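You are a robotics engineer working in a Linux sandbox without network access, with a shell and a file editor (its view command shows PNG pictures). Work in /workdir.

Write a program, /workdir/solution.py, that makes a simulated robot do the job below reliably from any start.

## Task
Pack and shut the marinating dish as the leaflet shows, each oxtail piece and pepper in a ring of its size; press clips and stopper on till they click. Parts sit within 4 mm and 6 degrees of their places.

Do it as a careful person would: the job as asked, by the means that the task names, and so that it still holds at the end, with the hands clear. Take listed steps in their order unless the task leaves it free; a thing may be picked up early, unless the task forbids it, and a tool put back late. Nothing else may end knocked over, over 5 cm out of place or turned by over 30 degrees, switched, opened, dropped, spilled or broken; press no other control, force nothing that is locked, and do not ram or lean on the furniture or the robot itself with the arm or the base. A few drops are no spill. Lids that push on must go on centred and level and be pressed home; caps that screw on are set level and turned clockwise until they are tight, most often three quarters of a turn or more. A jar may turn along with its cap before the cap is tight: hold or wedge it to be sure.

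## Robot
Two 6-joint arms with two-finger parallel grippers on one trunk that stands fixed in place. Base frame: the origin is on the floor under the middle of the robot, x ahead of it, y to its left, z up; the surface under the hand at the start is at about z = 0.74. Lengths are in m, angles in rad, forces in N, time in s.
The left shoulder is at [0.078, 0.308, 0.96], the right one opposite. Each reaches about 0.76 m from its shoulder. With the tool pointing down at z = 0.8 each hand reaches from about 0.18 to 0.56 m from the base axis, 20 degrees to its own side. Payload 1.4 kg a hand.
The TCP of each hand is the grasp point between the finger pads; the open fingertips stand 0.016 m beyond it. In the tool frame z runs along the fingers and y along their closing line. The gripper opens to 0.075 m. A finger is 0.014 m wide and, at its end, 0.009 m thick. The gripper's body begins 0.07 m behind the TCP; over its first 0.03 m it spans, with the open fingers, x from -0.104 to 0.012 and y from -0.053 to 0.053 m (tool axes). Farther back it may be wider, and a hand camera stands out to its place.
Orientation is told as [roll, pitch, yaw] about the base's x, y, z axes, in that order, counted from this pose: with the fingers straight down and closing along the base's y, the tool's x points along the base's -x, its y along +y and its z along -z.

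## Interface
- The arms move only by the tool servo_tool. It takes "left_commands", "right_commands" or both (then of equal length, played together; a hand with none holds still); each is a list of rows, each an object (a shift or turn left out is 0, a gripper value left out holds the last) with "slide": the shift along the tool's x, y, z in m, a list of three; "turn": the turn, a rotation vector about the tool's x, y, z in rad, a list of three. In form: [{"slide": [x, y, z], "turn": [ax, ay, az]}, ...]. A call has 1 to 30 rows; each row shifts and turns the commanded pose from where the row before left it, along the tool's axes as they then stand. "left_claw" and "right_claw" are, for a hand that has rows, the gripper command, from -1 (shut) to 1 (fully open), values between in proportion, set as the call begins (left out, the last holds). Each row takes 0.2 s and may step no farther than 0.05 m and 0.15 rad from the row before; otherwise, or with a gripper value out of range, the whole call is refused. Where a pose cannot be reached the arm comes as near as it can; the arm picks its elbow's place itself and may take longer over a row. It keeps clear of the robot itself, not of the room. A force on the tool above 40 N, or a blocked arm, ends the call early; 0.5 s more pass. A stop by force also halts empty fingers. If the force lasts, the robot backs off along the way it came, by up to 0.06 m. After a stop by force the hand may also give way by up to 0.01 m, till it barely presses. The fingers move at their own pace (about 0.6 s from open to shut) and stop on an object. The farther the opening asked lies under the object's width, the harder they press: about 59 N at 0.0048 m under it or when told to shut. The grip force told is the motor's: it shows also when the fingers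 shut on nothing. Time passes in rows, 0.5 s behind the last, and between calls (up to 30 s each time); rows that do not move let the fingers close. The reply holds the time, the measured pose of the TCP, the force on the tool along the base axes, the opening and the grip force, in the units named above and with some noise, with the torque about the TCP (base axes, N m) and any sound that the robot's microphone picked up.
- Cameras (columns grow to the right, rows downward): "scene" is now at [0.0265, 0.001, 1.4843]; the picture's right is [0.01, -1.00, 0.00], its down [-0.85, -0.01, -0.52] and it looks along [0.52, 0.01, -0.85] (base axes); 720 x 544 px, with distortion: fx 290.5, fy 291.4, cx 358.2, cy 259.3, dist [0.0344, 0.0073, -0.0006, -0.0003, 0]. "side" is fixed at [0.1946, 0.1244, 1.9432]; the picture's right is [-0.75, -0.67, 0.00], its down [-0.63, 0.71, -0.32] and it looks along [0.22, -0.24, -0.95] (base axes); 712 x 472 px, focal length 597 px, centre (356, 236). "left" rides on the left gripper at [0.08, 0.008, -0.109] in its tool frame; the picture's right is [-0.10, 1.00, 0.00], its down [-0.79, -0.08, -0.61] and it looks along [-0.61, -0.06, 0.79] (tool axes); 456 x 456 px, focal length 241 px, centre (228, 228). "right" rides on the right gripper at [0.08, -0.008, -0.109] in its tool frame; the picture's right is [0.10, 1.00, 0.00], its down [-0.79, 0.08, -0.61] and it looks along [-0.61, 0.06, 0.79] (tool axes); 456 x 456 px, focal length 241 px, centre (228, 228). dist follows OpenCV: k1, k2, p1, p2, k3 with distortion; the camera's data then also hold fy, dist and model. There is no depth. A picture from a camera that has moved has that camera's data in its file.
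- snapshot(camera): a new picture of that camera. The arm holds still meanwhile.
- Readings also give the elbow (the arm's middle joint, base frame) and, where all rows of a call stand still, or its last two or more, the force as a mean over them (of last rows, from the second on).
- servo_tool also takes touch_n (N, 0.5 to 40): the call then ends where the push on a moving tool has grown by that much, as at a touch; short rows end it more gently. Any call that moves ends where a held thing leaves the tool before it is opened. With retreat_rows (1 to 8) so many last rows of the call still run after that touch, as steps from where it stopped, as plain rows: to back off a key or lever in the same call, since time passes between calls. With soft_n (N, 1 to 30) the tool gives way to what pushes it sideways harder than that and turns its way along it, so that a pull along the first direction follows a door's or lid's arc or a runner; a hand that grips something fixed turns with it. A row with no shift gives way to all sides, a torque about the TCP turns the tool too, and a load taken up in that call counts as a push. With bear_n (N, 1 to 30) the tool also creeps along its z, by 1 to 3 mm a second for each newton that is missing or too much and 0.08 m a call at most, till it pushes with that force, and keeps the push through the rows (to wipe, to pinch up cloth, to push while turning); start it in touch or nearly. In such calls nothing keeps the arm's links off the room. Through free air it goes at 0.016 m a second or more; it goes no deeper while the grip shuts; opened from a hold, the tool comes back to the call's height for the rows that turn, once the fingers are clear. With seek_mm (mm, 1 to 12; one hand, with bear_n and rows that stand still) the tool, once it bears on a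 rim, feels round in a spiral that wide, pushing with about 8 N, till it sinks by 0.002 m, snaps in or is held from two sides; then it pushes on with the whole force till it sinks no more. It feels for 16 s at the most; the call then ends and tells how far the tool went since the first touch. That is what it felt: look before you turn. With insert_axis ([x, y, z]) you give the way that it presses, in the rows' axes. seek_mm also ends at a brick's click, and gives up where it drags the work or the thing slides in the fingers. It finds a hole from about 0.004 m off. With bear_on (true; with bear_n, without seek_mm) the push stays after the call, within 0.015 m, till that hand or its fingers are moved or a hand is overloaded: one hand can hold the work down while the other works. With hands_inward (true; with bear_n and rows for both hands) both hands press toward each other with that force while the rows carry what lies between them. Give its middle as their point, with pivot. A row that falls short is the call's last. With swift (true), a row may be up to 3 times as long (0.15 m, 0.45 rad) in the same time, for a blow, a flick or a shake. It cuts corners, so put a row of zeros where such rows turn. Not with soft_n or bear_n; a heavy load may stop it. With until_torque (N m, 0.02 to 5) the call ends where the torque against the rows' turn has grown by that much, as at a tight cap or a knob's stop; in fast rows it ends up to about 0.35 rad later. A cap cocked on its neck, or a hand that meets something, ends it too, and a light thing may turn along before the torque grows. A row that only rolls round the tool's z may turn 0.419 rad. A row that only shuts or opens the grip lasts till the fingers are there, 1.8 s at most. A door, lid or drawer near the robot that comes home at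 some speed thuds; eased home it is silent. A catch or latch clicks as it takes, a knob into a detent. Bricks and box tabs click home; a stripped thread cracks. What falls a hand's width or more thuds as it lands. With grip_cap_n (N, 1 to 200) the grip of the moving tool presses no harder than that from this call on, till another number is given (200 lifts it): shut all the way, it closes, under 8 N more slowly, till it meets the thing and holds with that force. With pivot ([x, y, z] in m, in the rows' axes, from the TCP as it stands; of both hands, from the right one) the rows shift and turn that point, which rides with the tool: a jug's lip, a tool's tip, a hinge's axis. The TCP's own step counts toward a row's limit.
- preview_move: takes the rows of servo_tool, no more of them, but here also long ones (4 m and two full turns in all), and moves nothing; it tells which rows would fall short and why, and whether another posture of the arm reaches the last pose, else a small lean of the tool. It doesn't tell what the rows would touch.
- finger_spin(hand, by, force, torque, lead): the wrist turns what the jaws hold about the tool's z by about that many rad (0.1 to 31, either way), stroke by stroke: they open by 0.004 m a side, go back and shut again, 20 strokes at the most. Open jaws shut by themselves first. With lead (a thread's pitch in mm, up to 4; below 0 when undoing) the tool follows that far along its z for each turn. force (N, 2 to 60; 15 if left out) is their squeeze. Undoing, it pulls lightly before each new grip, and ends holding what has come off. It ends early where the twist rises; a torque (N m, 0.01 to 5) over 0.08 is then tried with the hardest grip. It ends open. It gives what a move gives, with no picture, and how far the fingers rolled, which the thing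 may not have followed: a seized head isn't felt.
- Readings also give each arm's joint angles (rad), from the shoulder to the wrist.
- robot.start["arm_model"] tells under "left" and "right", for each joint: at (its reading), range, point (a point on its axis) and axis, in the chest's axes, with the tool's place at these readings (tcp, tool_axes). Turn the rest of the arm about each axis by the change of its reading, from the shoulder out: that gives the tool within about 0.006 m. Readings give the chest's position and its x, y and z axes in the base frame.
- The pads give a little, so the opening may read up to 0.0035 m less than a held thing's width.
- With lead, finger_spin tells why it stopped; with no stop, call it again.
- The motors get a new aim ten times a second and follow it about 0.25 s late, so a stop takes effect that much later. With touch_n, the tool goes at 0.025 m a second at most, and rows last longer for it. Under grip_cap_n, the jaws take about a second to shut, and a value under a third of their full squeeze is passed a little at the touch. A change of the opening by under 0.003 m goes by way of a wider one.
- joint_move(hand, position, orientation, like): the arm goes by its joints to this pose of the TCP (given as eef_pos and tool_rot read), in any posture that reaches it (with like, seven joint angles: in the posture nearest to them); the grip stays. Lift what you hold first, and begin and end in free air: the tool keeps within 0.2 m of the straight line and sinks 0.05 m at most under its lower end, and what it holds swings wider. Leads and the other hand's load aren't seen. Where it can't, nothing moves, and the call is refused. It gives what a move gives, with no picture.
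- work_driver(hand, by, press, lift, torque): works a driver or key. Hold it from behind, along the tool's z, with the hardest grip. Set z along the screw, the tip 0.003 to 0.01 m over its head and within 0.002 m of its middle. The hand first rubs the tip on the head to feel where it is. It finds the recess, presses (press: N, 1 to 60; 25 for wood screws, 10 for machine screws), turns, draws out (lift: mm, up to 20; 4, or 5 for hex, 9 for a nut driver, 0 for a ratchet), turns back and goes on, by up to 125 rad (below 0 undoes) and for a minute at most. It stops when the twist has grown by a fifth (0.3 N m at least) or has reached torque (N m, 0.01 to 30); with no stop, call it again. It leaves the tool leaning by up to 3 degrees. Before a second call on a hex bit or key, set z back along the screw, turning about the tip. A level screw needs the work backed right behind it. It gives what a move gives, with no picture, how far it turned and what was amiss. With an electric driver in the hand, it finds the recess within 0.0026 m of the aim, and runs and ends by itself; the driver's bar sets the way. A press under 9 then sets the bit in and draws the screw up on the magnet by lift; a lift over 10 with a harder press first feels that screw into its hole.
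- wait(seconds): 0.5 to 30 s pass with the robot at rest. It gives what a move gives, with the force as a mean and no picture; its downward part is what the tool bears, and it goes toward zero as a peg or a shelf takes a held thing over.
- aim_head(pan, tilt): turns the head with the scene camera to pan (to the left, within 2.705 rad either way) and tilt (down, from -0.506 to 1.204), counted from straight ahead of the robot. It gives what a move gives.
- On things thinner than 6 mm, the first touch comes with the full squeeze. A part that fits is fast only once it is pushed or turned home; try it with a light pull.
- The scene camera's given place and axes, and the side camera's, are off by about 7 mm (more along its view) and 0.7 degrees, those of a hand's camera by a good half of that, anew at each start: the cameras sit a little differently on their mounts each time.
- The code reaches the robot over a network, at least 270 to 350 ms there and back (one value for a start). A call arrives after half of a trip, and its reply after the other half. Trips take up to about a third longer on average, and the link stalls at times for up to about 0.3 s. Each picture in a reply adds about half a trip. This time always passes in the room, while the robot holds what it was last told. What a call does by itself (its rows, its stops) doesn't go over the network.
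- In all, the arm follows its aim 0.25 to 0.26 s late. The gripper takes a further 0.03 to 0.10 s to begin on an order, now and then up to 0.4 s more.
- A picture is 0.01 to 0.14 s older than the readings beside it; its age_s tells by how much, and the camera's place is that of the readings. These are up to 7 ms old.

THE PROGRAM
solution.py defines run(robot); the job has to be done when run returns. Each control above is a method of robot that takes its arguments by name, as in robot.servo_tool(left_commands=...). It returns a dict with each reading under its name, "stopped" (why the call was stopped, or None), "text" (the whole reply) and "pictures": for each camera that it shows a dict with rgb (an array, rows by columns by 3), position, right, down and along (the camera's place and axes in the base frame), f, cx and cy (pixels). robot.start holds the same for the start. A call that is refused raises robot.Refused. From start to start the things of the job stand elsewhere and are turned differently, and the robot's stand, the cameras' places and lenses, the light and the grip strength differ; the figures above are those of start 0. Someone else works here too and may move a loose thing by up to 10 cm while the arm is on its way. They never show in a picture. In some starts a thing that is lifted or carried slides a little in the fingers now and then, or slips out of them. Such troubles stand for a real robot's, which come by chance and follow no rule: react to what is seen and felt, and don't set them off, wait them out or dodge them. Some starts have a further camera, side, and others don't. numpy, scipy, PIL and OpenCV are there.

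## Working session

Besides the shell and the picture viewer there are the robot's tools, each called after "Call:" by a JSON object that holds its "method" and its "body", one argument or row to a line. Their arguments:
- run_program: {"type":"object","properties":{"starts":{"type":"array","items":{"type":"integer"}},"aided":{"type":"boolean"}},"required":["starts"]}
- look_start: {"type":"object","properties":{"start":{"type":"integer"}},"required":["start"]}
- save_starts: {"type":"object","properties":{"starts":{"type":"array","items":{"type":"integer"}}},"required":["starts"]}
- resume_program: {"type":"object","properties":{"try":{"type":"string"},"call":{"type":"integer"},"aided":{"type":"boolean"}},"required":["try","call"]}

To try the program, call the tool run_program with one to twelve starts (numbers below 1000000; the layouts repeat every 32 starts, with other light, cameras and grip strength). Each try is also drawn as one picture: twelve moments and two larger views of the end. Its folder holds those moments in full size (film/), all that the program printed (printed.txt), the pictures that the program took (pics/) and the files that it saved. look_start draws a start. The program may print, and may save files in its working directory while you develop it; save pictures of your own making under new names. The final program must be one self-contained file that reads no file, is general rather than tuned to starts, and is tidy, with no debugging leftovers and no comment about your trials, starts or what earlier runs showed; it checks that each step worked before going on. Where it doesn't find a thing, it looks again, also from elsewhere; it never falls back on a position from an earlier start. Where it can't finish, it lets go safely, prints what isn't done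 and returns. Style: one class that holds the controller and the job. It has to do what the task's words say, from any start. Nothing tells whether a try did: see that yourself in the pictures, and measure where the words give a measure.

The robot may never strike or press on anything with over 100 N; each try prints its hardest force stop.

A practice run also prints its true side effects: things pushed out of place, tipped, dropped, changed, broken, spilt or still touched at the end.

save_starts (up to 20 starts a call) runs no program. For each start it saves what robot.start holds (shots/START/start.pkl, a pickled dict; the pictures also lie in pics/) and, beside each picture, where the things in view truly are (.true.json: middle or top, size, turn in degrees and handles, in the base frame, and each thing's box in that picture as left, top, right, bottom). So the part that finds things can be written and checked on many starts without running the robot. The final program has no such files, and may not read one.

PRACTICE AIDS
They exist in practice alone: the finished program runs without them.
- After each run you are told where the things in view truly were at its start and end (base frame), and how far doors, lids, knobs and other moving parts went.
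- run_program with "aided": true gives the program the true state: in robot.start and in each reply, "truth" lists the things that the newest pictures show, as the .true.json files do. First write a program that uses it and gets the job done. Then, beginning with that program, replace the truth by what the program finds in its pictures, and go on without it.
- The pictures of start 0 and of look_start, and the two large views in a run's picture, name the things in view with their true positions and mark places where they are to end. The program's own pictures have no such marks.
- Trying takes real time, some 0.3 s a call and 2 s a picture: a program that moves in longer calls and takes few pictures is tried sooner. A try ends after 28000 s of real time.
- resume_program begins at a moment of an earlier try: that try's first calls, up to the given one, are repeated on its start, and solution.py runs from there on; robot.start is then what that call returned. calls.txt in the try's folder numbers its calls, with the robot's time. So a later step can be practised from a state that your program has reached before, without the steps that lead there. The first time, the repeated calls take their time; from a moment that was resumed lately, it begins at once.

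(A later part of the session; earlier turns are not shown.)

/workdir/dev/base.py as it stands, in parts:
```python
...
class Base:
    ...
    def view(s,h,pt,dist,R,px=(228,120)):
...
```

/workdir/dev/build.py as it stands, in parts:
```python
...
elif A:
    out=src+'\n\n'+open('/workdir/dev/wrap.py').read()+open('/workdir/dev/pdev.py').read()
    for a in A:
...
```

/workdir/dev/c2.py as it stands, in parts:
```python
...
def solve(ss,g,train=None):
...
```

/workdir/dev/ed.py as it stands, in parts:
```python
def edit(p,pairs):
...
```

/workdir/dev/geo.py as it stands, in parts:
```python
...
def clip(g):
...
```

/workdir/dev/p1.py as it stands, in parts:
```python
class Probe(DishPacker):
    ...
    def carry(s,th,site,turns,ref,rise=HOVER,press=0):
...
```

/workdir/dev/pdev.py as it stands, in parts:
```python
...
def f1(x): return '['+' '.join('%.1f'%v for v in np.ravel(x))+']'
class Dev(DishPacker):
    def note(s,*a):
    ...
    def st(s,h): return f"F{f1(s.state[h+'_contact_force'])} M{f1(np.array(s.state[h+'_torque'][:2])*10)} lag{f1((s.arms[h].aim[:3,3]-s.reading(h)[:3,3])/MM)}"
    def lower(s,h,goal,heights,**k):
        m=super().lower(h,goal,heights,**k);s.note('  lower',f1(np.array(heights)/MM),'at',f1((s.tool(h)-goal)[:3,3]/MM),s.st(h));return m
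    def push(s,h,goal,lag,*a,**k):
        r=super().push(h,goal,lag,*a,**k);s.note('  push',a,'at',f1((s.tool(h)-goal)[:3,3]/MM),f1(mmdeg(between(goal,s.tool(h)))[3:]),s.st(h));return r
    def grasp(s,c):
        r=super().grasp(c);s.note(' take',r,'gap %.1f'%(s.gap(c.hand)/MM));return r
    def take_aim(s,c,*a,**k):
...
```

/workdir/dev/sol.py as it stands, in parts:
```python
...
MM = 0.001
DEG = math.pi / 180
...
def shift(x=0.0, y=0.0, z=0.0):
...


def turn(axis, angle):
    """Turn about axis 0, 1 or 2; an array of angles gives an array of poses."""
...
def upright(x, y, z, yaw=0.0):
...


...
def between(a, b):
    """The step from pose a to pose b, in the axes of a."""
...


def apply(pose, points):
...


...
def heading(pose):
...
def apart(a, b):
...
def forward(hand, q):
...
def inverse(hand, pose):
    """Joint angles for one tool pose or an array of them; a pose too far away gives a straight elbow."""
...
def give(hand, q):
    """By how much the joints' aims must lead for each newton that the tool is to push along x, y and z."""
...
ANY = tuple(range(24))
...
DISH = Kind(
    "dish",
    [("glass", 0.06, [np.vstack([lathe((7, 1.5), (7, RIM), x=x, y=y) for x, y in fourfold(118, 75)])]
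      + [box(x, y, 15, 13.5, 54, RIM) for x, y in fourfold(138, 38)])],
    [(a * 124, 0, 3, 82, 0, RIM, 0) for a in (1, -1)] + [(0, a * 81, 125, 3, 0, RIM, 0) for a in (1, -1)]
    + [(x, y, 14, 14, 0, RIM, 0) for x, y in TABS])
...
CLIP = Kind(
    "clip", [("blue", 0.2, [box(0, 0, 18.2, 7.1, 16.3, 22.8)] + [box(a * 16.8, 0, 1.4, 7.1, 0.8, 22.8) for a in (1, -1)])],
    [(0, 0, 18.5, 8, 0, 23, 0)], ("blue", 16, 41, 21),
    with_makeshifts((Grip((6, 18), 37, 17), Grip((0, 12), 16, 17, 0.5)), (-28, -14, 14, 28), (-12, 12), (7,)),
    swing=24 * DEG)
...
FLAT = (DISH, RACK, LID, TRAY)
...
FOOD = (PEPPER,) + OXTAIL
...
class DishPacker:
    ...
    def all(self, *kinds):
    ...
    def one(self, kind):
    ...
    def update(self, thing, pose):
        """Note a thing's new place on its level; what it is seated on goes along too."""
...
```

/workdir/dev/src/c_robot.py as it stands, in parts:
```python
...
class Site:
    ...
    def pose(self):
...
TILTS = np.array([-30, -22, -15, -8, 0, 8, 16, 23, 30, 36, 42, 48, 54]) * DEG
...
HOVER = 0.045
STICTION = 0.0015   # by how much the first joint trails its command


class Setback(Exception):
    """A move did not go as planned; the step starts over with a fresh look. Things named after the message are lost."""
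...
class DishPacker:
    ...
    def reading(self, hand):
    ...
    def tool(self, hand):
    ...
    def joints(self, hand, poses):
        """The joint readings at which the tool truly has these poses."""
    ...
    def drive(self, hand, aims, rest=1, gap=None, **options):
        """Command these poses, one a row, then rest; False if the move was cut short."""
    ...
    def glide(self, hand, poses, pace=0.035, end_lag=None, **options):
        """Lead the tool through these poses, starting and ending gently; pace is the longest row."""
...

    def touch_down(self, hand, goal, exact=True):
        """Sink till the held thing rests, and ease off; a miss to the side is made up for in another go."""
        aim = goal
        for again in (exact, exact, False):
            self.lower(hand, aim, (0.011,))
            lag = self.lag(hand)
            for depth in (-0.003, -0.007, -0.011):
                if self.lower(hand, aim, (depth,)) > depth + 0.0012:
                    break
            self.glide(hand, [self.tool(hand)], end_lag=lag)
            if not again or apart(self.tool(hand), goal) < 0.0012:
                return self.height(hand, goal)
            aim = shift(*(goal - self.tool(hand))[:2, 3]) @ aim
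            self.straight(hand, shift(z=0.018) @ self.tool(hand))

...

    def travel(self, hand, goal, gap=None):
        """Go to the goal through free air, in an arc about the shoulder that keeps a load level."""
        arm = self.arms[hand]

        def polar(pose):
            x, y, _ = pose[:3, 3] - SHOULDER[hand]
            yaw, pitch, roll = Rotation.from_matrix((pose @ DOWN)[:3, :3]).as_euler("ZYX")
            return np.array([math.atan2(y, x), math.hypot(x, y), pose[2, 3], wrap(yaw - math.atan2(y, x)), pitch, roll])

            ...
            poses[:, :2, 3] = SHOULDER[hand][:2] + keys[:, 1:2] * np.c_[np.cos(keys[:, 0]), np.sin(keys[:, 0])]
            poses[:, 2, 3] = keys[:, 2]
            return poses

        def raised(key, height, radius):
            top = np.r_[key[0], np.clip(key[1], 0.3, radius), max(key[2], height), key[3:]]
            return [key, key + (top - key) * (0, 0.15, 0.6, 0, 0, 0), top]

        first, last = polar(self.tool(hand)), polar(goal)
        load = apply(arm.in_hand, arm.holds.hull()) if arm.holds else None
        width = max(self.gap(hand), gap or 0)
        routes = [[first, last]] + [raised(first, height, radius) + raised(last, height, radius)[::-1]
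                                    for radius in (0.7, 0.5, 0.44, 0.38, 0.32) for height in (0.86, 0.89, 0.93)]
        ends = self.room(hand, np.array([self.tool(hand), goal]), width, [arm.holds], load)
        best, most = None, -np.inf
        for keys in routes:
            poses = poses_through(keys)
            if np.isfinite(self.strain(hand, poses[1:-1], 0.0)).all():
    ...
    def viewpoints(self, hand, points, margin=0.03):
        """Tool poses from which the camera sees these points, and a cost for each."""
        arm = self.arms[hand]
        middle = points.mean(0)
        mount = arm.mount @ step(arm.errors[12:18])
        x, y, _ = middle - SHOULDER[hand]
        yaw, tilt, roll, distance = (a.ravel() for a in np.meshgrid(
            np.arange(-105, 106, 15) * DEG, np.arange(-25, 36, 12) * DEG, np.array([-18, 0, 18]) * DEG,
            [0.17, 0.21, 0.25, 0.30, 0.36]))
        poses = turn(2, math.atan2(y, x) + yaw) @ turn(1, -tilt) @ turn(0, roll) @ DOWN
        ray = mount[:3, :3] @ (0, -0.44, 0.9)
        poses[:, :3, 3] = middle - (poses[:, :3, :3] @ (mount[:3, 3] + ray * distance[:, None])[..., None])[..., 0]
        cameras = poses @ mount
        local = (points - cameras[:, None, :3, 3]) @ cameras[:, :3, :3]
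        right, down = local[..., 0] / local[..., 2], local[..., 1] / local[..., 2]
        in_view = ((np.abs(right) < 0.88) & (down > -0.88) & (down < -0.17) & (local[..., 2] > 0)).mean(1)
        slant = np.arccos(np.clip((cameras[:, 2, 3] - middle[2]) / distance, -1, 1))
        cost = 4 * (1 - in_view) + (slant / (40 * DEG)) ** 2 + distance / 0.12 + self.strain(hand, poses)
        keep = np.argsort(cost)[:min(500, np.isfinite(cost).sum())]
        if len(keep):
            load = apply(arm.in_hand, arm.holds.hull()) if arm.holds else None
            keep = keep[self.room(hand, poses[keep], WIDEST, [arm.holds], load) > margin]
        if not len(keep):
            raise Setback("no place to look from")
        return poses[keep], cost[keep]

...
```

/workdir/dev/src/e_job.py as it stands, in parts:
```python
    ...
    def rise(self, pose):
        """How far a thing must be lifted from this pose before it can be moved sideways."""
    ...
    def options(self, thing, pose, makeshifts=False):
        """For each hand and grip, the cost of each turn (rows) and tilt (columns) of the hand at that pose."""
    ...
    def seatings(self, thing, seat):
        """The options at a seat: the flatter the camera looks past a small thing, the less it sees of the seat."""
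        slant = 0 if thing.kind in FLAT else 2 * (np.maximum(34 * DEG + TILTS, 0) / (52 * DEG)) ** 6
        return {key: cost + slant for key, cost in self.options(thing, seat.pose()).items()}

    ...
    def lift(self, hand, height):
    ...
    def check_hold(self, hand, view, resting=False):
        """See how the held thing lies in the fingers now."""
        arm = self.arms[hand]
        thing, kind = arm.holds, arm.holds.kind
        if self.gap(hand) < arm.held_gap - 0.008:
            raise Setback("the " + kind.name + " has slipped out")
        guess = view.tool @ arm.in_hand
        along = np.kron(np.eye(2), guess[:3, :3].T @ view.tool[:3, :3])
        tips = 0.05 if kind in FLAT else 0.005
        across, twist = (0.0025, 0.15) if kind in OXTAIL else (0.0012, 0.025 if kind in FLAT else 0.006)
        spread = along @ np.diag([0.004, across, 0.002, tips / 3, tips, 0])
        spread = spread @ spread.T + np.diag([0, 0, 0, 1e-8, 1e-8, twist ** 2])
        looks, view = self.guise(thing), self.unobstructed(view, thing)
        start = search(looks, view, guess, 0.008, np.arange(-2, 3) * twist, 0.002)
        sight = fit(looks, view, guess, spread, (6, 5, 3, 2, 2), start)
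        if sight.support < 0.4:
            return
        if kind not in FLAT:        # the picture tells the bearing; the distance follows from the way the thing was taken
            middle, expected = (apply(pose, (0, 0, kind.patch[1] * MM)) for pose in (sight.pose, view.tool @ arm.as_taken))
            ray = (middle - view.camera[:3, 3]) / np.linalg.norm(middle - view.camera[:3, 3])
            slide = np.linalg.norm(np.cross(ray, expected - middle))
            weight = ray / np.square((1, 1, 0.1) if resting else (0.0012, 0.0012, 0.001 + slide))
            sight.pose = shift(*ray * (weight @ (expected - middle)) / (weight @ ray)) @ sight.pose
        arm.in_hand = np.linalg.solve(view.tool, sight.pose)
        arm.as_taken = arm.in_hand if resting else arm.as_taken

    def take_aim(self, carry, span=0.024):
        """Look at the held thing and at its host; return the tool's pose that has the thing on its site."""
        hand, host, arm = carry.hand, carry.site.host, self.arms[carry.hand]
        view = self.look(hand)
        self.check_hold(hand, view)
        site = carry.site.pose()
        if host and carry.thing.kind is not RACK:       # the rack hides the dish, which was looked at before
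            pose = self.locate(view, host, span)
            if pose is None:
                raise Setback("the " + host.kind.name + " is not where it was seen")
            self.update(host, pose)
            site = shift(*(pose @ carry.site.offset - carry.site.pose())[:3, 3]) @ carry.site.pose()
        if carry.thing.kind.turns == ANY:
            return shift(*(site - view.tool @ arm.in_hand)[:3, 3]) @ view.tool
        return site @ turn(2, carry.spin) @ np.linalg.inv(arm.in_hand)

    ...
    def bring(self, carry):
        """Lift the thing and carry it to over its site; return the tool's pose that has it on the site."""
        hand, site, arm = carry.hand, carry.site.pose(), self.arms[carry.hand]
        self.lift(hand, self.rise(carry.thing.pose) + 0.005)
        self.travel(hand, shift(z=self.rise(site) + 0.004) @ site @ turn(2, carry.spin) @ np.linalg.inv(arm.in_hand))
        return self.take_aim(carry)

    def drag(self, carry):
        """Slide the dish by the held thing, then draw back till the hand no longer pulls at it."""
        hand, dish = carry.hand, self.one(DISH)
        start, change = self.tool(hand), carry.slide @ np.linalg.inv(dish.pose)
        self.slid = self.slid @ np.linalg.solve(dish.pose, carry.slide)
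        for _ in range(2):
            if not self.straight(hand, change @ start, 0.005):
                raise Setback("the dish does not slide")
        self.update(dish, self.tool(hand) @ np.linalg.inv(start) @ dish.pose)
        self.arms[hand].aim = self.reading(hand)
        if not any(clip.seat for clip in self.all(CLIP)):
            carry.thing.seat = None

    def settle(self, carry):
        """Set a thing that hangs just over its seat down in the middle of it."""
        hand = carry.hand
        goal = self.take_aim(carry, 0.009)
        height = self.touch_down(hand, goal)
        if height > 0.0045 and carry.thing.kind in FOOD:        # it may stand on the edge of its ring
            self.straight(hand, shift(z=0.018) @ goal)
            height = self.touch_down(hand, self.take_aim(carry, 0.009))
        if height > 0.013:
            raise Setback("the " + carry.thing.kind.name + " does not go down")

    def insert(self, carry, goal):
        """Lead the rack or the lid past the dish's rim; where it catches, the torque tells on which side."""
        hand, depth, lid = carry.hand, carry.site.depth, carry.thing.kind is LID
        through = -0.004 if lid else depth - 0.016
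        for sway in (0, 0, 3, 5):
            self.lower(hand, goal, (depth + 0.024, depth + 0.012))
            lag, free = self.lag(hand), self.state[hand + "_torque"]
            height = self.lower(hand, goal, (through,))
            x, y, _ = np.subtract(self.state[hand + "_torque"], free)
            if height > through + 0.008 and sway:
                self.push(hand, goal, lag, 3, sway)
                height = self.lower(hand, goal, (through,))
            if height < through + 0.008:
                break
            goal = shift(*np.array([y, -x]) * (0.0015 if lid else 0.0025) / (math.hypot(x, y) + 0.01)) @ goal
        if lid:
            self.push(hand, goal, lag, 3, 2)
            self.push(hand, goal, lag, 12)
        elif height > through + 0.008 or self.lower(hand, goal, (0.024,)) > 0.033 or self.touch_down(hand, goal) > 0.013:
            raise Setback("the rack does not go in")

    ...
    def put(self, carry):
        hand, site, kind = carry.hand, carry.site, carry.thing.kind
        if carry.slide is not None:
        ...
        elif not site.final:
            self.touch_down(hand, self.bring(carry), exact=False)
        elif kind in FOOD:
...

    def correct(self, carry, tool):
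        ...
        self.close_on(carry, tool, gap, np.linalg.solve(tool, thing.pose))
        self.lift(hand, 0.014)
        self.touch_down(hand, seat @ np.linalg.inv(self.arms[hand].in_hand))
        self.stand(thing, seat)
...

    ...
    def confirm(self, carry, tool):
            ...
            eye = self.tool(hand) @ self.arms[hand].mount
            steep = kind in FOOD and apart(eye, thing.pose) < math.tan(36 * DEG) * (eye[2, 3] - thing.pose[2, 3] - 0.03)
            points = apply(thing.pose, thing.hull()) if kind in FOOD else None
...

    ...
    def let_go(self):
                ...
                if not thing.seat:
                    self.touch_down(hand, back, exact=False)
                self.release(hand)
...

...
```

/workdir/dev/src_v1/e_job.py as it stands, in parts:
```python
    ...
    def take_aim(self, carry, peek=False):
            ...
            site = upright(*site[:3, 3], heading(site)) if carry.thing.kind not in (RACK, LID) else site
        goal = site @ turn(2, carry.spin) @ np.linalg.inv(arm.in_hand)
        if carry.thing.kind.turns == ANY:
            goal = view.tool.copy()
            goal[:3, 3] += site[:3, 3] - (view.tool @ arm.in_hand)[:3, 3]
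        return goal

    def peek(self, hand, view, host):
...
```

Call:
{"method": "run_program", "body": {
  "starts": [20]
}}

```text
start 20: the program crashed; ended at 193 s after 64 calls; force stops 0; side effects: none; picture: runs/026_start20/film.png
truly, at the start (base frame, m): marinating dish middle [0.366, -0.103, 0.77], turned -94.0 degrees; marinating rack middle [0.583, 0.25, 0.761], turned -95.0 degrees; large curried oxtail piece middle [0.354, 0.275, 0.761], turned -70.0 degrees; large curried oxtail piece middle [0.354, 0.2, 0.761], turned -3.0 degrees; large curried oxtail piece middle [0.286, 0.125, 0.761], turned 64.0 degrees; large curried oxtail piece middle [0.268, 0.408, 0.757], turned 136.0 degrees; small curried oxtail piece middle [0.448, 0.301, 0.757], turned -106.0 degrees; small curried oxtail piece middle [0.354, 0.124, 0.761], turned -3.0 degrees; scotch bonnet pepper middle [0.508, -0.186, 0.756], turned -3.0 degrees; scotch bonnet pepper middle [0.55, 0.012, 0.756], turned 109.0 degrees; marinating lid middle [0.388, -0.389, 0.757], turned -1.0 degrees; lid clip middle [0.508, -0.086, 0.751], turned -86.0 degrees; lid clip middle [0.494, 0.011, 0.751], turned -16.0 degrees; lid clip middle [0.232, -0.036, 0.751], turned -151.0 degrees; lid clip middle [0.497, -0.256, 0.751], turned -53.0 degrees; vent stopper middle [0.552, -0.127, 0.752], turned 101.0 degrees
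truly, at the end (base frame, m): marinating dish middle [0.366, -0.103, 0.77], turned -94.0 degrees; marinating rack middle [0.583, 0.25, 0.761], turned -95.0 degrees; large curried oxtail piece middle [0.354, 0.275, 0.761], turned -70.0 degrees; large curried oxtail piece middle [0.354, 0.2, 0.761], turned -3.0 degrees; large curried oxtail piece middle [0.286, 0.125, 0.761], turned 64.0 degrees; large curried oxtail piece middle [0.268, 0.408, 0.757], turned 136.0 degrees; small curried oxtail piece middle [0.448, 0.301, 0.757], turned -106.0 degrees; small curried oxtail piece middle [0.354, 0.124, 0.761], turned -3.0 degrees; scotch bonnet pepper middle [0.508, -0.186, 0.756], turned -3.0 degrees; scotch bonnet pepper middle [0.55, 0.012, 0.756], turned 109.0 degrees; marinating lid middle [0.388, -0.389, 0.757], turned -1.0 degrees; lid clip middle [0.508, -0.086, 0.751], turned -86.0 degrees; lid clip middle [0.494, 0.011, 0.751], turned -16.0 degrees; lid clip middle [0.232, -0.036, 0.751], turned -151.0 degrees; lid clip middle [0.497, -0.256, 0.751], turned -53.0 degrees; vent stopper middle [0.552, -0.127, 0.752], turned 101.0 degrees
r plain mean [-0.7 1.5 0.2] sd [2.8 6.0 3.3 4.3 0.7 2.8 1.2 0.9 1.4]
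r 10x2 mean [-0.7 -0.0 0.1] sd [1.5 1.6 2.9 1.9 1.2 2.2 0.7 0.4 0.3]
r 10x2 noj1 mean [-1.9 -0.0 -0.3] sd [1.4 1.4 2.2 2.1 1.1 1.5 0.4 0.5 0.6]
r 14x2.5 D2 mean [-1.7 0.2 -0.6] sd [1.1 1.9 3.3 2.8 1.1 1.8 0.4 0.3 0.5]
r 8x2 D2 mean [-1.9 0.3 -1.0] sd [1.7 1.7 2.3 2.1 1.9 1.8 0.4 0.6 0.4]
r 12x1.5 D2 mean [-1.9 -0.1 -1.0] sd [1.8 2.0 2.1 1.7 1.4 2.1 0.5 0.5 0.5]
Traceback (most recent call last):
  File "solution.py", line 1876, in run
    try: s.probe() if hasattr(s,'probe') else s.run()
         ~~~~~~~^^
  File "solution.py", line 1884, in probe
    arm=s.arms[h];s.park(OTHER[h]);s.travel(h,shift(z=.03)@G)
                                   ~~~~~~~~^^^^^^^^^^^^^^^^^^
  File "solution.py", line 883, in travel
    raise Setback("no free way for the " + hand + " hand")
<run_path>.Setback: no free way for the left hand
```

```bash
cd /workdir/dev; sed -n 1,175p src/b_vision.py
```

```text
# ---------------------------------------------------------------- the parts (sizes in mm, origin under the middle)

def box(x, y, half_x, half_y, low, high):
    return np.array([(x + a * half_x, y + b * half_y, z) for a in (1, -1) for b in (1, -1) for z in (low, high)]) * MM


def lathe(*profile, x=0.0, y=0.0, stretch=1.0):
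    """The corners of a round solid from (radius, height) pairs; stretch makes it longer along y."""
    t = np.arange(28) * 2 * math.pi / 28
    return np.vstack([np.c_[x + r * np.cos(t), y + stretch * r * np.sin(t), np.full(28, z)] for r, z in profile]) * MM


def crown(radii, heights, top, inset, corners=range(12)):
    """The corners of a flat, uneven solid from the radius and height of its rim at every 30 degrees."""
    t, r, z = np.array([np.arange(12) * 30 * DEG, radii, heights])[:, list(corners)]
    return np.vstack([np.c_[r * np.cos(t), r * np.sin(t), z],
                      np.c_[(r - inset) * np.cos(t), (r - inset) * np.sin(t), np.full(len(t), top)]]) * MM


def fourfold(x, y):
    return [(a * x, b * y) for a in (1, -1) for b in (1, -1)]


@dataclass(eq=False)
class Grip:
    turns: tuple            # ways in which the hand may face, in 24ths of a turn from the part's x
    width: float
    height: float
    cost: float = 0.0
    spare: float = 8        # how much wider the jaws must be as they come down
    skew: float = 0.0       # a turn and a roll of the hand that the part follows as the jaws shut
    roll: float = 0.0
    beyond: float = 0.0     # how far past the part's middle the fingers are
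    plain: "Grip" = None    # for a makeshift, the grip that it ends in

    def tool(self, facing, tilt, shut=False):
        """The tool's pose in the frame of the part."""
        askew = np.eye(4) if shut else turn(2, self.skew) @ turn(0, self.roll)
        return turn(2, facing) @ shift(self.beyond * MM, 0, self.height * MM) @ askew @ turn(1, -tilt) @ DOWN @ shift(z=-PINCH)


def with_makeshifts(grips, skews=(), rolls=(), offsets=()):
    """These grips, and askew ones that serve to bring a part out of a tight or far place."""
    return grips + tuple(
        replace(grip, cost=grip.cost + (abs(skew) + 1.3 * abs(roll) + 2 * beyond) / 4, skew=skew * DEG, roll=roll * DEG,
                spare=8 + 0.45 * abs(skew) + 0.15 * abs(roll), beyond=beyond, plain=grip)
        for grip in grips for skew in (0, *skews) for roll in (0, *rolls) for beyond in (0, *offsets)
        if (skew or roll or beyond) and not (roll and beyond))


@dataclass(eq=False)
class Kind:
    name: str
    layers: list            # (colour, least step of that colour at an edge, convex solids that show it)
    bulk: list              # (x, y, half x, half y, low, high, corner radius) of the room it takes
    patch: tuple = None     # (colour, its height, its length, its width) as seen from above
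    grips: tuple = ()
    turns: tuple = (0, 12)  # turns that leave it as well placed, in 24ths
    swing: float = 6 * DEG  # how far its heading may be off in the head's picture
    force: float = 200.0
    holes: np.ndarray = None


ANY = tuple(range(24))
ALONG = (23, 0, 1, 11, 12, 13)
FLOOR, RIM, PLATE, LID_UNDER, LID_TOP, KNOB_TOP = 6, 60, 7, 8, 12, 34
PEPPER_RINGS, SMALL_RINGS, LARGE_RINGS = [(36, 0), (-36, 0)], [(0, 44), (0, -44)], fourfold(76, 38)
TABS = fourfold(139.5, 38)

DISH = Kind(
    "dish",
    [("glass", 0.06, [np.vstack([lathe((7, 1.5), (7, RIM), x=x, y=y) for x, y in fourfold(118, 75)])]
      + [box(x, y, 15, 13.5, 54, RIM) for x, y in fourfold(138, 38)])],
    [(a * 124, 0, 3, 82, 0, RIM, 0) for a in (1, -1)] + [(0, a * 81, 125, 3, 0, RIM, 0) for a in (1, -1)]
    + [(x, y, 14, 14, 0, RIM, 0) for x, y in TABS])
RACK = Kind(
    "rack",
    [("teal", 0.12, [box(0, 0, 117.5, 74.5, PLATE - 3, PLATE), box(0, 0, 12, 5, PLATE, 42)]
      + [lathe((radius, PLATE), (radius, PLATE + 8), x=x, y=y)
         for radius, rings in ((28, SMALL_RINGS), (34.5, LARGE_RINGS)) for x, y in rings])],
    [(0, 0, 117.5, 74.5, 0, PLATE + 8, 0), (0, 0, 12, 5, 0, 42, 0)], ("teal", PLATE, 237, 152),
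    with_makeshifts((Grip((0, 12), 10, 31), Grip((6, 18), 24, 31, 0.3)), (-30, -15, 15, 30)),
    holes=np.array([(x + r * math.cos(k * 60 * DEG), y + r * math.sin(k * 60 * DEG), PLATE - 0.2)
                    for x, y in SMALL_RINGS + LARGE_RINGS for k, r in enumerate([13] * 6 + [0])]
                   + [(x, y, PLATE - 0.2) for x, y in PEPPER_RINGS]) * MM)
RING_WALLS = ("shade", 0.12, [lathe((radius, PLATE), (radius - 0.6, PLATE + 6.5), x=x, y=y) for radius, rings
                              in ((17.3, PEPPER_RINGS), (27.4, SMALL_RINGS), (33.7, LARGE_RINGS)) for x, y in rings])
LID = Kind(
    "lid",
    [("teal", 0.10, [lathe((20, LID_TOP), (20, KNOB_TOP))]
      + [box(x + a * 11, y, 1.5, 11.5, LID_TOP, LID_TOP + 3) for x, y in TABS for a in (1, -1)]),
     ("teal", 0.04, [box(a * 117.5, 0, 2, 68, 1, LID_UNDER) for a in (1, -1)]
      + [box(0, a * 74.5, 111, 2, 1, LID_UNDER) for a in (1, -1)]),
     ("glass", 0.03, [box(0, 0, 125, 82, LID_UNDER, LID_TOP)]
      + [box(x, y, 15, 14, LID_UNDER, LID_TOP) for x, y in fourfold(138, 38)])],
    [(0, 0, 125, 82, 0, LID_TOP, 0), (0, 0, 20, 20, 0, KNOB_TOP, 20)] + [(x, y, 14, 14, 0, 15, 0) for x, y in TABS],
    ("teal", 23, 52, 40), (Grip(ANY, 40, 24),))
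TRAY = Kind(
    "tray", [("glass", 0.08, [np.vstack([lathe((4, 0), (15, 12), (15, 14), x=x, y=y) for x, y in fourfold(104, 61)])])],
    [(a * 115, 0, 4, 76, 0, 17, 0) for a in (1, -1)] + [(0, a * 72, 119, 4, 0, 17, 0) for a in (1, -1)],
    ("white", 10, 238, 152))
PEPPER = Kind(
    "pepper", [("orange", 0.15, [lathe((8, 0), (12.5, 9), (15, 21), (12, 27), (6, 29))])],
    [(0, 0, 15.5, 15.5, 0, 32, 15.5)], ("orange", 16, 33, 28), (Grip(ANY, 31, 19),), ANY, 0.0, 20)
SMALL = Kind(
    "small oxtail",
    [("curry", 0.1, [crown((17.6, 18.6, 19.2, 14.5, 13.8, 15.2, 20.3, 19.1, 22.9, 18.4, 18.6, 20.3),
                           (29, 29.5, 33.5, 31.5, 28, 29.5, 29.5, 35, 31.5, 28.5, 32.5, 34.5), 35.4, 4.7)])],
    [(0, 0, 21.5, 19.5, 0, 35, 18)], ("curry", 32, 38, 34),
    (Grip(ANY, 43, 25),), ANY, 15 * DEG, 25)
LARGE = Kind(
    "large oxtail",
    [("curry", 0.1, [crown((24.3, 25.1, 20.5, 21.8, 23.7, 24.4, 26.9, 26.5, 16.2, 17.2, 23.6, 25.0),
                           (32, 28.5, 29.5, 30, 32.5, 31, 31.5, 32, 33, 34, 32.5, 33.5), 33.3, 1.9, half)
                     for half in (range(9), (8, 9, 10, 11, 0, 2))])],
    [(0, 0, 28, 23.5, 0, 35, 23)], ("curry", 32, 52, 41),
    (Grip(ALONG, 48, 25), Grip(ANY, 55, 25, 0.7)), ANY, 15 * DEG, 25)
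CLIP = Kind(
    "clip", [("blue", 0.2, [box(0, 0, 18.2, 7.1, 16.3, 22.8)] + [box(a * 16.8, 0, 1.4, 7.1, 0.8, 22.8) for a in (1, -1)])],
    [(0, 0, 18.5, 8, 0, 23, 0)], ("blue", 16, 41, 21),
    with_makeshifts((Grip((6, 18), 37, 17), Grip((0, 12), 16, 17, 0.5)), (-28, -14, 14, 28), (-12, 12), (7,)),
    swing=24 * DEG)
STOPPER = Kind(
    "stopper", [("red", 0.15, [lathe((11, 12.5), (11, 25)), lathe((5.5, 0), (5.5, 12.5))])],
    [(0, 0, 11, 11, 0, 25, 11)], ("red", 18, 26, 21), (Grip(ANY, 22, 21),), ANY, 0.0)
FLAT = (DISH, RACK, LID, TRAY)
OXTAIL = (SMALL, LARGE)
FOOD = (PEPPER,) + OXTAIL
CLICKING = (CLIP, STOPPER)

# The leaflet's steps in order: the part, the part that takes it, its seats on that, and how deep it sinks into them.
STEPS = [(RACK, DISH, [shift(z=FLOOR * MM)], (RIM - FLOOR) * MM)]
STEPS += [(kind, RACK, [shift(x * MM, y * MM, PLATE * MM) for x, y in rings], (RIM - FLOOR - PLATE) * MM)
          for kind, rings in zip(FOOD, (PEPPER_RINGS, SMALL_RINGS, LARGE_RINGS))]
STEPS += [(LID, DISH, [shift(z=(RIM - LID_UNDER) * MM)], LID_UNDER * MM),
          (CLIP, LID, [upright(x * MM, y * MM, -6 * MM, 90 * DEG) for x, y in TABS], 16 * MM),
          (STOPPER, LID, [shift(z=21.5 * MM)], 12.5 * MM)]
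COUNT = {DISH: 1, TRAY: 1, **{kind: len(seats) for kind, _, seats, _ in STEPS}}


# ---------------------------------------------------------------- pictures

CELL = 0.002
NEAREST = 0.03
CHART = np.dstack(np.meshgrid(np.arange(0.1, 1.0, CELL), np.arange(-0.9, 0.9, CELL), 0.0))


class View:
    """A picture without distortion, the pose of its camera, and the pixels that the hand hides."""

    def __init__(self, picture, camera):
        self.camera, self.focal = camera, picture["f"]
        self.rgb = picture["rgb"]
        self.centre = np.array([picture["cx"], picture["cy"]]) - 0.5
        if "dist" in picture:
            lens = np.array([[self.focal, 0, self.centre[0]], [0, picture["fy"], self.centre[1]], [0, 0, 1]])
            ideal = lens.copy()
            ideal[1, 1] = self.focal
            self.rgb = cv2.undistort(self.rgb, lens, np.asarray(picture["dist"]), None, ideal)
        self.smooth = cv2.GaussianBlur(self.rgb.astype(np.float32), (0, 0), 0.6) + 6
        self.hues = np.moveaxis(3 * self.smooth / self.smooth.sum(-1, keepdims=True), -1, 0)
        self.hidden = np.ones(self.rgb.shape[:2], np.uint8)
        self.hidden[3:-3, 3:-3] = 0
        self.maps = {}

    def local(self, points):
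        return (points - self.camera[:3, 3]) @ self.camera[:3, :3]

    def pixels(self, points):
        local = self.local(points)
        return local[..., :2] / np.maximum(local[..., 2:], 0.005) * self.focal + self.centre

    def on_level(self, pixels, height):
```

```bash
cd /workdir/dev; cp -r src src_v4; cat > /tmp/e1.py <<'EOF'
import sys;sys.path.insert(0,'/workdir/dev')
from ed import edit
s=open('/workdir/dev/src/c_robot.py').read()
old_td=s[s.index('    def touch_down('):s.index('    def push(')]
edit('c',[(old_td,'''    def tremble(self, hand, goal, lag):
        """Aim at a goal close by with a tremor that dies away: it frees the joints from their friction."""
        aim = self.joints(hand, goal) + lag
        self.drive(hand, [forward(hand, aim + TREMOR * share) for share in FADING], 0)
        self.arms[hand].slack = 0.0

    def home_in(self, hand, goal):
        """Bring the tool to a goal close by as exactly as can be; return the lag that the joints have there."""
        lags, self.arms[hand].slack = [], 0.0
        while not lags or len(lags) < 4 and apart(self.tool(hand), goal) > 0.0008:
            self.tremble(hand, goal, np.mean(lags, 0) if lags else self.lag(hand))
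            lags.append(self.lag(hand))
        return np.mean(lags, 0)

    def touch_down(self, hand, goal, start=0.011):
        """Sink in small steps from that far over the goal till the held thing rests, and ease off."""
        if self.height(hand, goal) > start + 0.008:
            self.lower(hand, goal, (start + 0.002,))
        lag = self.home_in(hand, shift(z=start) @ goal)
        for height in np.arange(start - 0.0035, -0.014, -0.0035):
            self.tremble(hand, shift(z=height) @ goal, lag)
            if self.height(hand, goal) > height + 0.0018:
                break
        self.glide(hand, [self.tool(hand)], end_lag=lag)
        return self.height(hand, goal)

'''),
('''STICTION = 0.0015   # by how much the first joint trails its command
''','''STICTION = 0.0015   # by how much the first joint trails its command
TREMOR = np.array([0.006, 0.016, -0.014, 0.015, 0.012, 0.008])      # of the six joints, at its start
FADING = np.r_[np.linspace(1, 0.2, 10) * (-1) ** np.arange(10), 0]
'''),
('''        first, last = polar(self.tool(hand)), polar(goal)
''','''        if np.linalg.norm(between(arm.aim, self.reading(hand))[:3]) > 0.016:      # the command was lost track of
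            arm.aim = self.reading(hand)
        first, last = polar(self.tool(hand)), polar(goal)
'''),
('''        cost = 4 * (1 - in_view) + (slant / (40 * DEG)) ** 2 +''','''        steep = 20 * DEG if np.ptp(points, axis=0).max() < 0.1 else 40 * DEG
        cost = 4 * (1 - in_view) + (slant / steep) ** 2 +'''),
])
s=open('/workdir/dev/src/e_job.py').read()
edit('e',[(s[s.index('    def drag('):s.index('    def insert(')],'''    def drag(self, carry):
        """Slide the dish by the held thing, with no more force than it takes, then ease off."""
        hand, dish = carry.hand, self.one(DISH)
        start, lag, force = self.tool(hand), self.lag(hand), 5
        goal = carry.slide @ np.linalg.inv(dish.pose) @ start
        while apart(before := self.tool(hand), goal) > 0.005 and force < 28:
            way = (goal - before)[:3, 3] * (1, 1, 0)
            q = self.joints(hand, shift(*-way) @ goal)
            aim = q + lag + give(hand, q) @ way * force / np.linalg.norm(way)
            self.lead(hand, [aim])
            force += 2 if apart(self.tool(hand), goal) > apart(before, goal) - 0.002 else 0
        self.glide(hand, [self.tool(hand)], end_lag=lag)
        moved = self.tool(hand) @ np.linalg.inv(start) @ dish.pose
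        self.slid = self.slid @ np.linalg.solve(dish.pose, upright(*moved[:2, 3], dish.pose[2, 3], heading(moved)))
        self.update(dish, moved)
        if not any(clip.seat for clip in self.all(CLIP)):
            carry.thing.seat = None

    def settle(self, carry):
        """Set a thing down in the middle of its seat; only while it rests does a picture tell well how far off it is."""
        hand = carry.hand
        goal, start = self.take_aim(carry, 0.009), 0.011
        for leeway in (0.0014, 0.0018, 0.0024, np.inf):
            if self.touch_down(hand, goal, start) > 0.016:
                raise Setback("the " + carry.thing.kind.name + " does not go down")
            miss = (self.take_aim(carry, 0.009, resting=True) - self.tool(hand))[:3, 3] * (1, 1, 0)
            if np.linalg.norm(miss) < leeway:
                return
            goal, start = shift(*miss * min(1, 0.004 / np.linalg.norm(miss))) @ self.tool(hand), 0.0035

'''),
('''    def take_aim(self, carry, span=0.024):''','''    def take_aim(self, carry, span=0.024, resting=False):'''),
('''        if carry.thing.kind.turns == ANY:
            return shift(*(site - view.tool @ arm.in_hand)[:3, 3]) @ view.tool
''','''        if resting and carry.thing.kind in FOOD:
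            held = view.tool @ arm.in_hand
            ray = apply(held, (0, 0, carry.thing.kind.patch[1] * MM)) - view.camera[:3, 3]
            arm.in_hand = arm.as_taken = np.linalg.solve(view.tool, shift(*ray * (site - held)[2, 3] / ray[2]) @ held)
        if carry.thing.kind.turns == ANY:
            return shift(*(site - view.tool @ arm.in_hand)[:3, 3]) @ view.tool
'''),
('''np.square((1, 1, 0.1) if resting else (0.0012, 0.0012, 0.001 + slide))''','''np.square((0.0025, 0.0025, 0.0012) if resting else (0.0012, 0.0012, 0.001 + slide))'''),
('''        self.travel(hand, shift(z=self.rise(site) + 0.004) @ site @ turn(2, carry.spin) @ np.linalg.inv(arm.in_hand))
''','''        goal = site @ turn(2, carry.spin) @ np.linalg.inv(arm.in_hand)
        if carry.thing.kind.turns == ANY:
            goal = site @ turn(2, carry.spin) @ carry.grasp(shut=True)
            goal = shift(*(site - goal @ arm.in_hand)[:3, 3]) @ goal
        self.travel(hand, shift(z=self.rise(site) + 0.004) @ goal)
'''),
('''            self.touch_down(hand, self.bring(carry), exact=False)''','''            self.touch_down(hand, self.bring(carry))'''),
('''self.touch_down(hand, back, exact=False)''','''self.touch_down(hand, back)'''),
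('''        self.lift(hand, 0.014)
        self.touch_down(hand, seat @ np.linalg.inv(self.arms[hand].in_hand))''','''        self.touch_down(hand, seat @ np.linalg.inv(self.arms[hand].in_hand), 0.004)'''),
('''math.tan(36 * DEG) * (eye''','''math.tan(26 * DEG) * (eye'''),
('''        slant = 0 if thing.kind in FLAT else 2 * (np.maximum(34 * DEG + TILTS, 0) / (52 * DEG)) ** 6
        return {key: cost + slant for key, cost in self.options(thing, seat.pose()).items()}''','''        slant = 0 if thing.kind in FLAT else 2 * (np.maximum(34 * DEG + TILTS, 0) / (52 * DEG)) ** 6
        return {key: cost + slant for key, cost in self.options(thing, seat.pose()).items()}'''),
])
s=open('/workdir/dev/src/c_robot.py').read()
edit('c',[(s[s.index('    def push('):s.index('    def travel(')],'''    def lead(self, hand, aims):
        """Move the joints' aims evenly to the first of these, and on through the others."""
        start = inverse(hand, self.arms[hand].aim)
        aims = np.vstack([np.linspace(start, aims[0], 3 + int(np.abs(aims[0] - start).sum() / 0.07))[1:-1], aims])
        self.drive(hand, [forward(hand, aim) for aim in aims], 2)

    def push(self, hand, goal, lag, force, sway=0.0):
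        """Bear down on what the tool has met over the goal, while a sideways force goes once round; then let up."""
        q, forces = self.joints(hand, shift(z=self.height(hand, goal)) @ goal), [(0, 0, -force)]
        if sway:
            forces = [(sway * math.cos(a), sway * math.sin(a), -force) for a in np.arange(13) * 36 * DEG] + forces
        self.lead(hand, q + lag + np.array(forces) @ give(hand, q).T)
        self.glide(hand, [self.tool(hand)], end_lag=lag)
        return self.height(hand, goal)

''')])
edit('/workdir/dev/pdev.py',[('''    def grasp(s,c):''','''    def touch_down(s,h,goal,*a):
        n=len(s.robot.log);r=super().touch_down(h,goal,*a);s.note('  touch',len(s.robot.log)-n,'at',f1((s.tool(h)-goal)[:3,3]/MM),s.st(h));return r
    def lead(s,h,aims):
        super().lead(h,aims)
        if len(aims)==1: s.note('  lead',f1(s.tool(h)[:3,3]/MM),s.st(h))
    def grasp(s,c):''')])
EOF
python /tmp/e1.py; cd ../runs;  p(){ awk -v a=$2 -v b=$3 '$1>=a && $1<=b' $1/notes.txt | sed -E 's/ [0-9]+s +/ /; s/ M\[[^]]*\]//; s/ oxtail//; s/tool off \[[^]]*\]//' | cut -c1-150; }; p 024_start20 360 425
```

```text
361 lower [32.0 20.0] at [0.3 0.1 22.2] F[-0.7 0.2 -2.0] lag[0.3 2.4 3.5]
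362 lower [-4.0] at [-0.6 0.4 0.2] F[-1.3 -0.4 3.9] lag[1.1 2.2 -0.8]
364 push (3, 2) at [-0.7 0.5 1.3] [0.2 -0.0 0.3] F[-2.6 -0.7 0.1] lag[1.0 2.2 2.2]
366 push (12,) at [-0.3 0.5 0.3] [0.3 -0.0 0.3] F[-1.0 -0.3 -1.2] lag[0.8 0.9 2.1]
370 locate dish  sup 0.45 c0.50 seen 0.51 h0 moved [0.2 -5.9 3.4 0.5 -0.6 -0.5] err[9.2 18.6 3.4 -0.0]
370 locate lid  sup 0.61 c0.67 seen 0.99 h0 moved [1.4 3.3 -2.0 -1.8 0.5 0.5] err[5.4 18.7 0.4 0.5]
370 sits lid False [1.4 3.3 -2.0 -1.8 0.5 0.5]
370 CONFIRM lid False TRUE[1.1 -0.9 1.0 0.0] tilt 0 EST[1.4 3.3 0.0]
370 PLAN lid [372.0 -82.7 792.0] right seat [375.2 -84.4 792.0] cost 0.1 w40 face 30 tilt 0 spin 0   cpu 0.0
372 locate lid  sup 0.78 c0.85 seen 0.55 h0 moved [-2.7 2.6 0.4 0.2 -0.3 -0.0] err[2.2 16.7 -0.6 0.5]
375 lower [36.0 13.0 0.0] at [0.1 0.2 -0.5] F[0.3 -0.2 0.4] lag[-1.3 -0.8 -0.3]
376 take True gap 38.2
379 hold sup 0.77 c0.71 seen 0.40 h0 gap 38.2 moved [1.6 0.5 -0.7 0.4 -0.3 -0.1] err[2.5 16.4 0.3 0.3]
379 locate dish  sup 0.45 c0.33 seen 0.41 h0 moved [16.5 6.9 -0.2 -0.0 0.1 0.6] err[3.4 35.6 -0.2 0.5]
379 aim:  world [4.9 -14.7 44.4] TRUE[3.3 -4.8 44.0 0.0] tilt 0 EST[-14.1 -5.5 44.1]
381 lower [32.0 20.0] at [1.2 2.2 22.1] F[0.3 0.7 -1.0] lag[1.0 -0.9 1.4]
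382 lower [-4.0] at [0.8 1.2 3.6] F[0.4 -0.2 5.1] lag[0.7 -2.7 -6.3]
384 push (3, 2) at [1.1 1.4 4.3] [0.4 0.2 -0.3] F[0.6 0.4 0.1] lag[1.1 -1.4 0.8]
386 push (12,) at [1.2 1.5 4.1] [0.4 0.2 -0.4] F[-0.2 0.6 1.6] lag[0.4 -0.8 -0.1]
390 locate dish  sup 0.52 c0.46 seen 0.50 h0 moved [-18.4 2.4 -0.3 -0.2 -0.7 -0.1] err[-0.1 17.4 -0.3 0.4]
390 locate lid NONE sup 0.44 c0.44 seen 0.61 h0 moved [3.9 -2.6 5.1 0.6 -1.3 -0.6] err[1.4 1.5 3.8 -0.1]
390 SETBACK the lid is not where it was put
390 CONFIRM lid False TRUE[19.0 0.3 1.0 0.0] tilt 2 EST[18.4 -2.4 0.0]
393 survey 17 dish[-0.1 17.4 0.0 0.4] lid[3.2 14.9 3.0 -0.5] clip[4.5 15.6 0.0 0.5] clip[4.5 19.9 0.0 0.3] clip[0.0 14.2 0.0 0.1] clip[4.1 16.3 0.0 -1
393 PLAN lid [370.2 -69.1 796.0] right seat [365.9 -85.6 792.0] cost 0.1 w40 face 45 tilt 0 spin 180   cpu 0.0
395 locate lid  sup 0.76 c0.78 seen 0.59 h0 moved [-3.6 0.6 -0.1 0.4 1.4 0.3] err[4.0 18.4 2.9 -0.3]
398 lower [36.0 13.0 0.0] at [-0.5 0.0 0.5] F[0.2 -0.8 1.1] lag[-0.7 -2.2 -4.1]
399 take True gap 39.2
402 hold sup 0.75 c0.76 seen 0.45 h0 gap 39.2 moved [-3.2 -0.2 0.7 -0.7 1.6 -0.0] err[3.5 21.0 4.1 -0.5]
402 locate dish  sup 0.45 c0.34 seen 0.47 h0 moved [0.7 -1.2 1.1 -1.3 0.4 -1.0] err[1.2 18.1 1.1 -0.6]
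402 aim:  world [-2.8 2.9 42.9] TRUE[-0.6 -6.1 40.0 1.0] tilt 1 EST[-3.6 -5.0 44.0]
404 lower [32.0 20.0] at [-1.0 -1.0 19.3] F[2.0 0.8 -0.7] lag[1.1 0.6 1.8]
405 lower [-4.0] at [0.0 0.5 5.5] F[0.3 0.0 4.5] lag[0.9 0.7 -7.9]
407 lower [32.0 20.0] at [1.0 0.3 21.9] F[-3.6 -1.5 -1.9] lag[1.3 1.1 6.0]
408 lower [-4.0] at [2.0 1.3 1.6] F[0.2 -0.2 -1.3] lag[-0.3 0.1 0.4]
410 push (3, 2) at [2.9 1.0 1.0] [-0.2 -0.4 -0.2] F[-1.8 -0.3 -1.5] lag[1.2 0.7 4.6]
412 push (12,) at [2.9 0.4 0.2] [-0.1 -0.5 -0.2] F[-1.0 0.2 -1.5] lag[1.5 0.4 4.0]
416 locate dish NONE sup 0.43 c0.53 seen 0.55 h0 moved [0.9 -8.0 2.8 0.5 -0.3 0.5] err[9.2 18.4 2.8 -0.1]
418 locate dish  sup 0.74 c0.70 seen 0.60 h0 moved [0.7 -3.4 0.3 0.2 0.3 1.0] err[4.7 18.5 0.3 0.4]
418 locate lid  sup 0.64 c0.59 seen 0.99 h0 moved [0.0 -0.5 -0.3 0.2 0.0 0.0] err[3.4 18.8 -1.0 0.5]
418 sits lid True [0.0 -0.5 -0.3 0.2 0.0 0.0]
418 CONFIRM lid True TRUE[-0.1 1.0 1.0 0.0] tilt 0 EST[0.0 -0.5 0.0]
418 PLAN clip [498.5 30.9 740.0] right seat [416.6 52.5 786.0] cost 5.8 w37 face 270 tilt 16 spin 180   cpu 1.2
420 locate clip  sup 0.76 c0.61 seen 0.99 h0 moved [-1.2 -1.6 -0.0 0.0 -0.0 1.4] err[5.8 18.2 -0.0 1.6]
420 locate dish  sup 0.60 c0.59 seen 0.29 h0 moved [-0.6 0.6 4.7 -0.8 -1.0 0.6] err[4.0 18.0 4.7 1.0]
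423 lower [36.0 13.0 0.0] at [-1.1 1.0 -0.5] F[-5.8 -4.4 0.6] lag[-0.3 -3.8 -3.0]
424 take True gap 36.1
```

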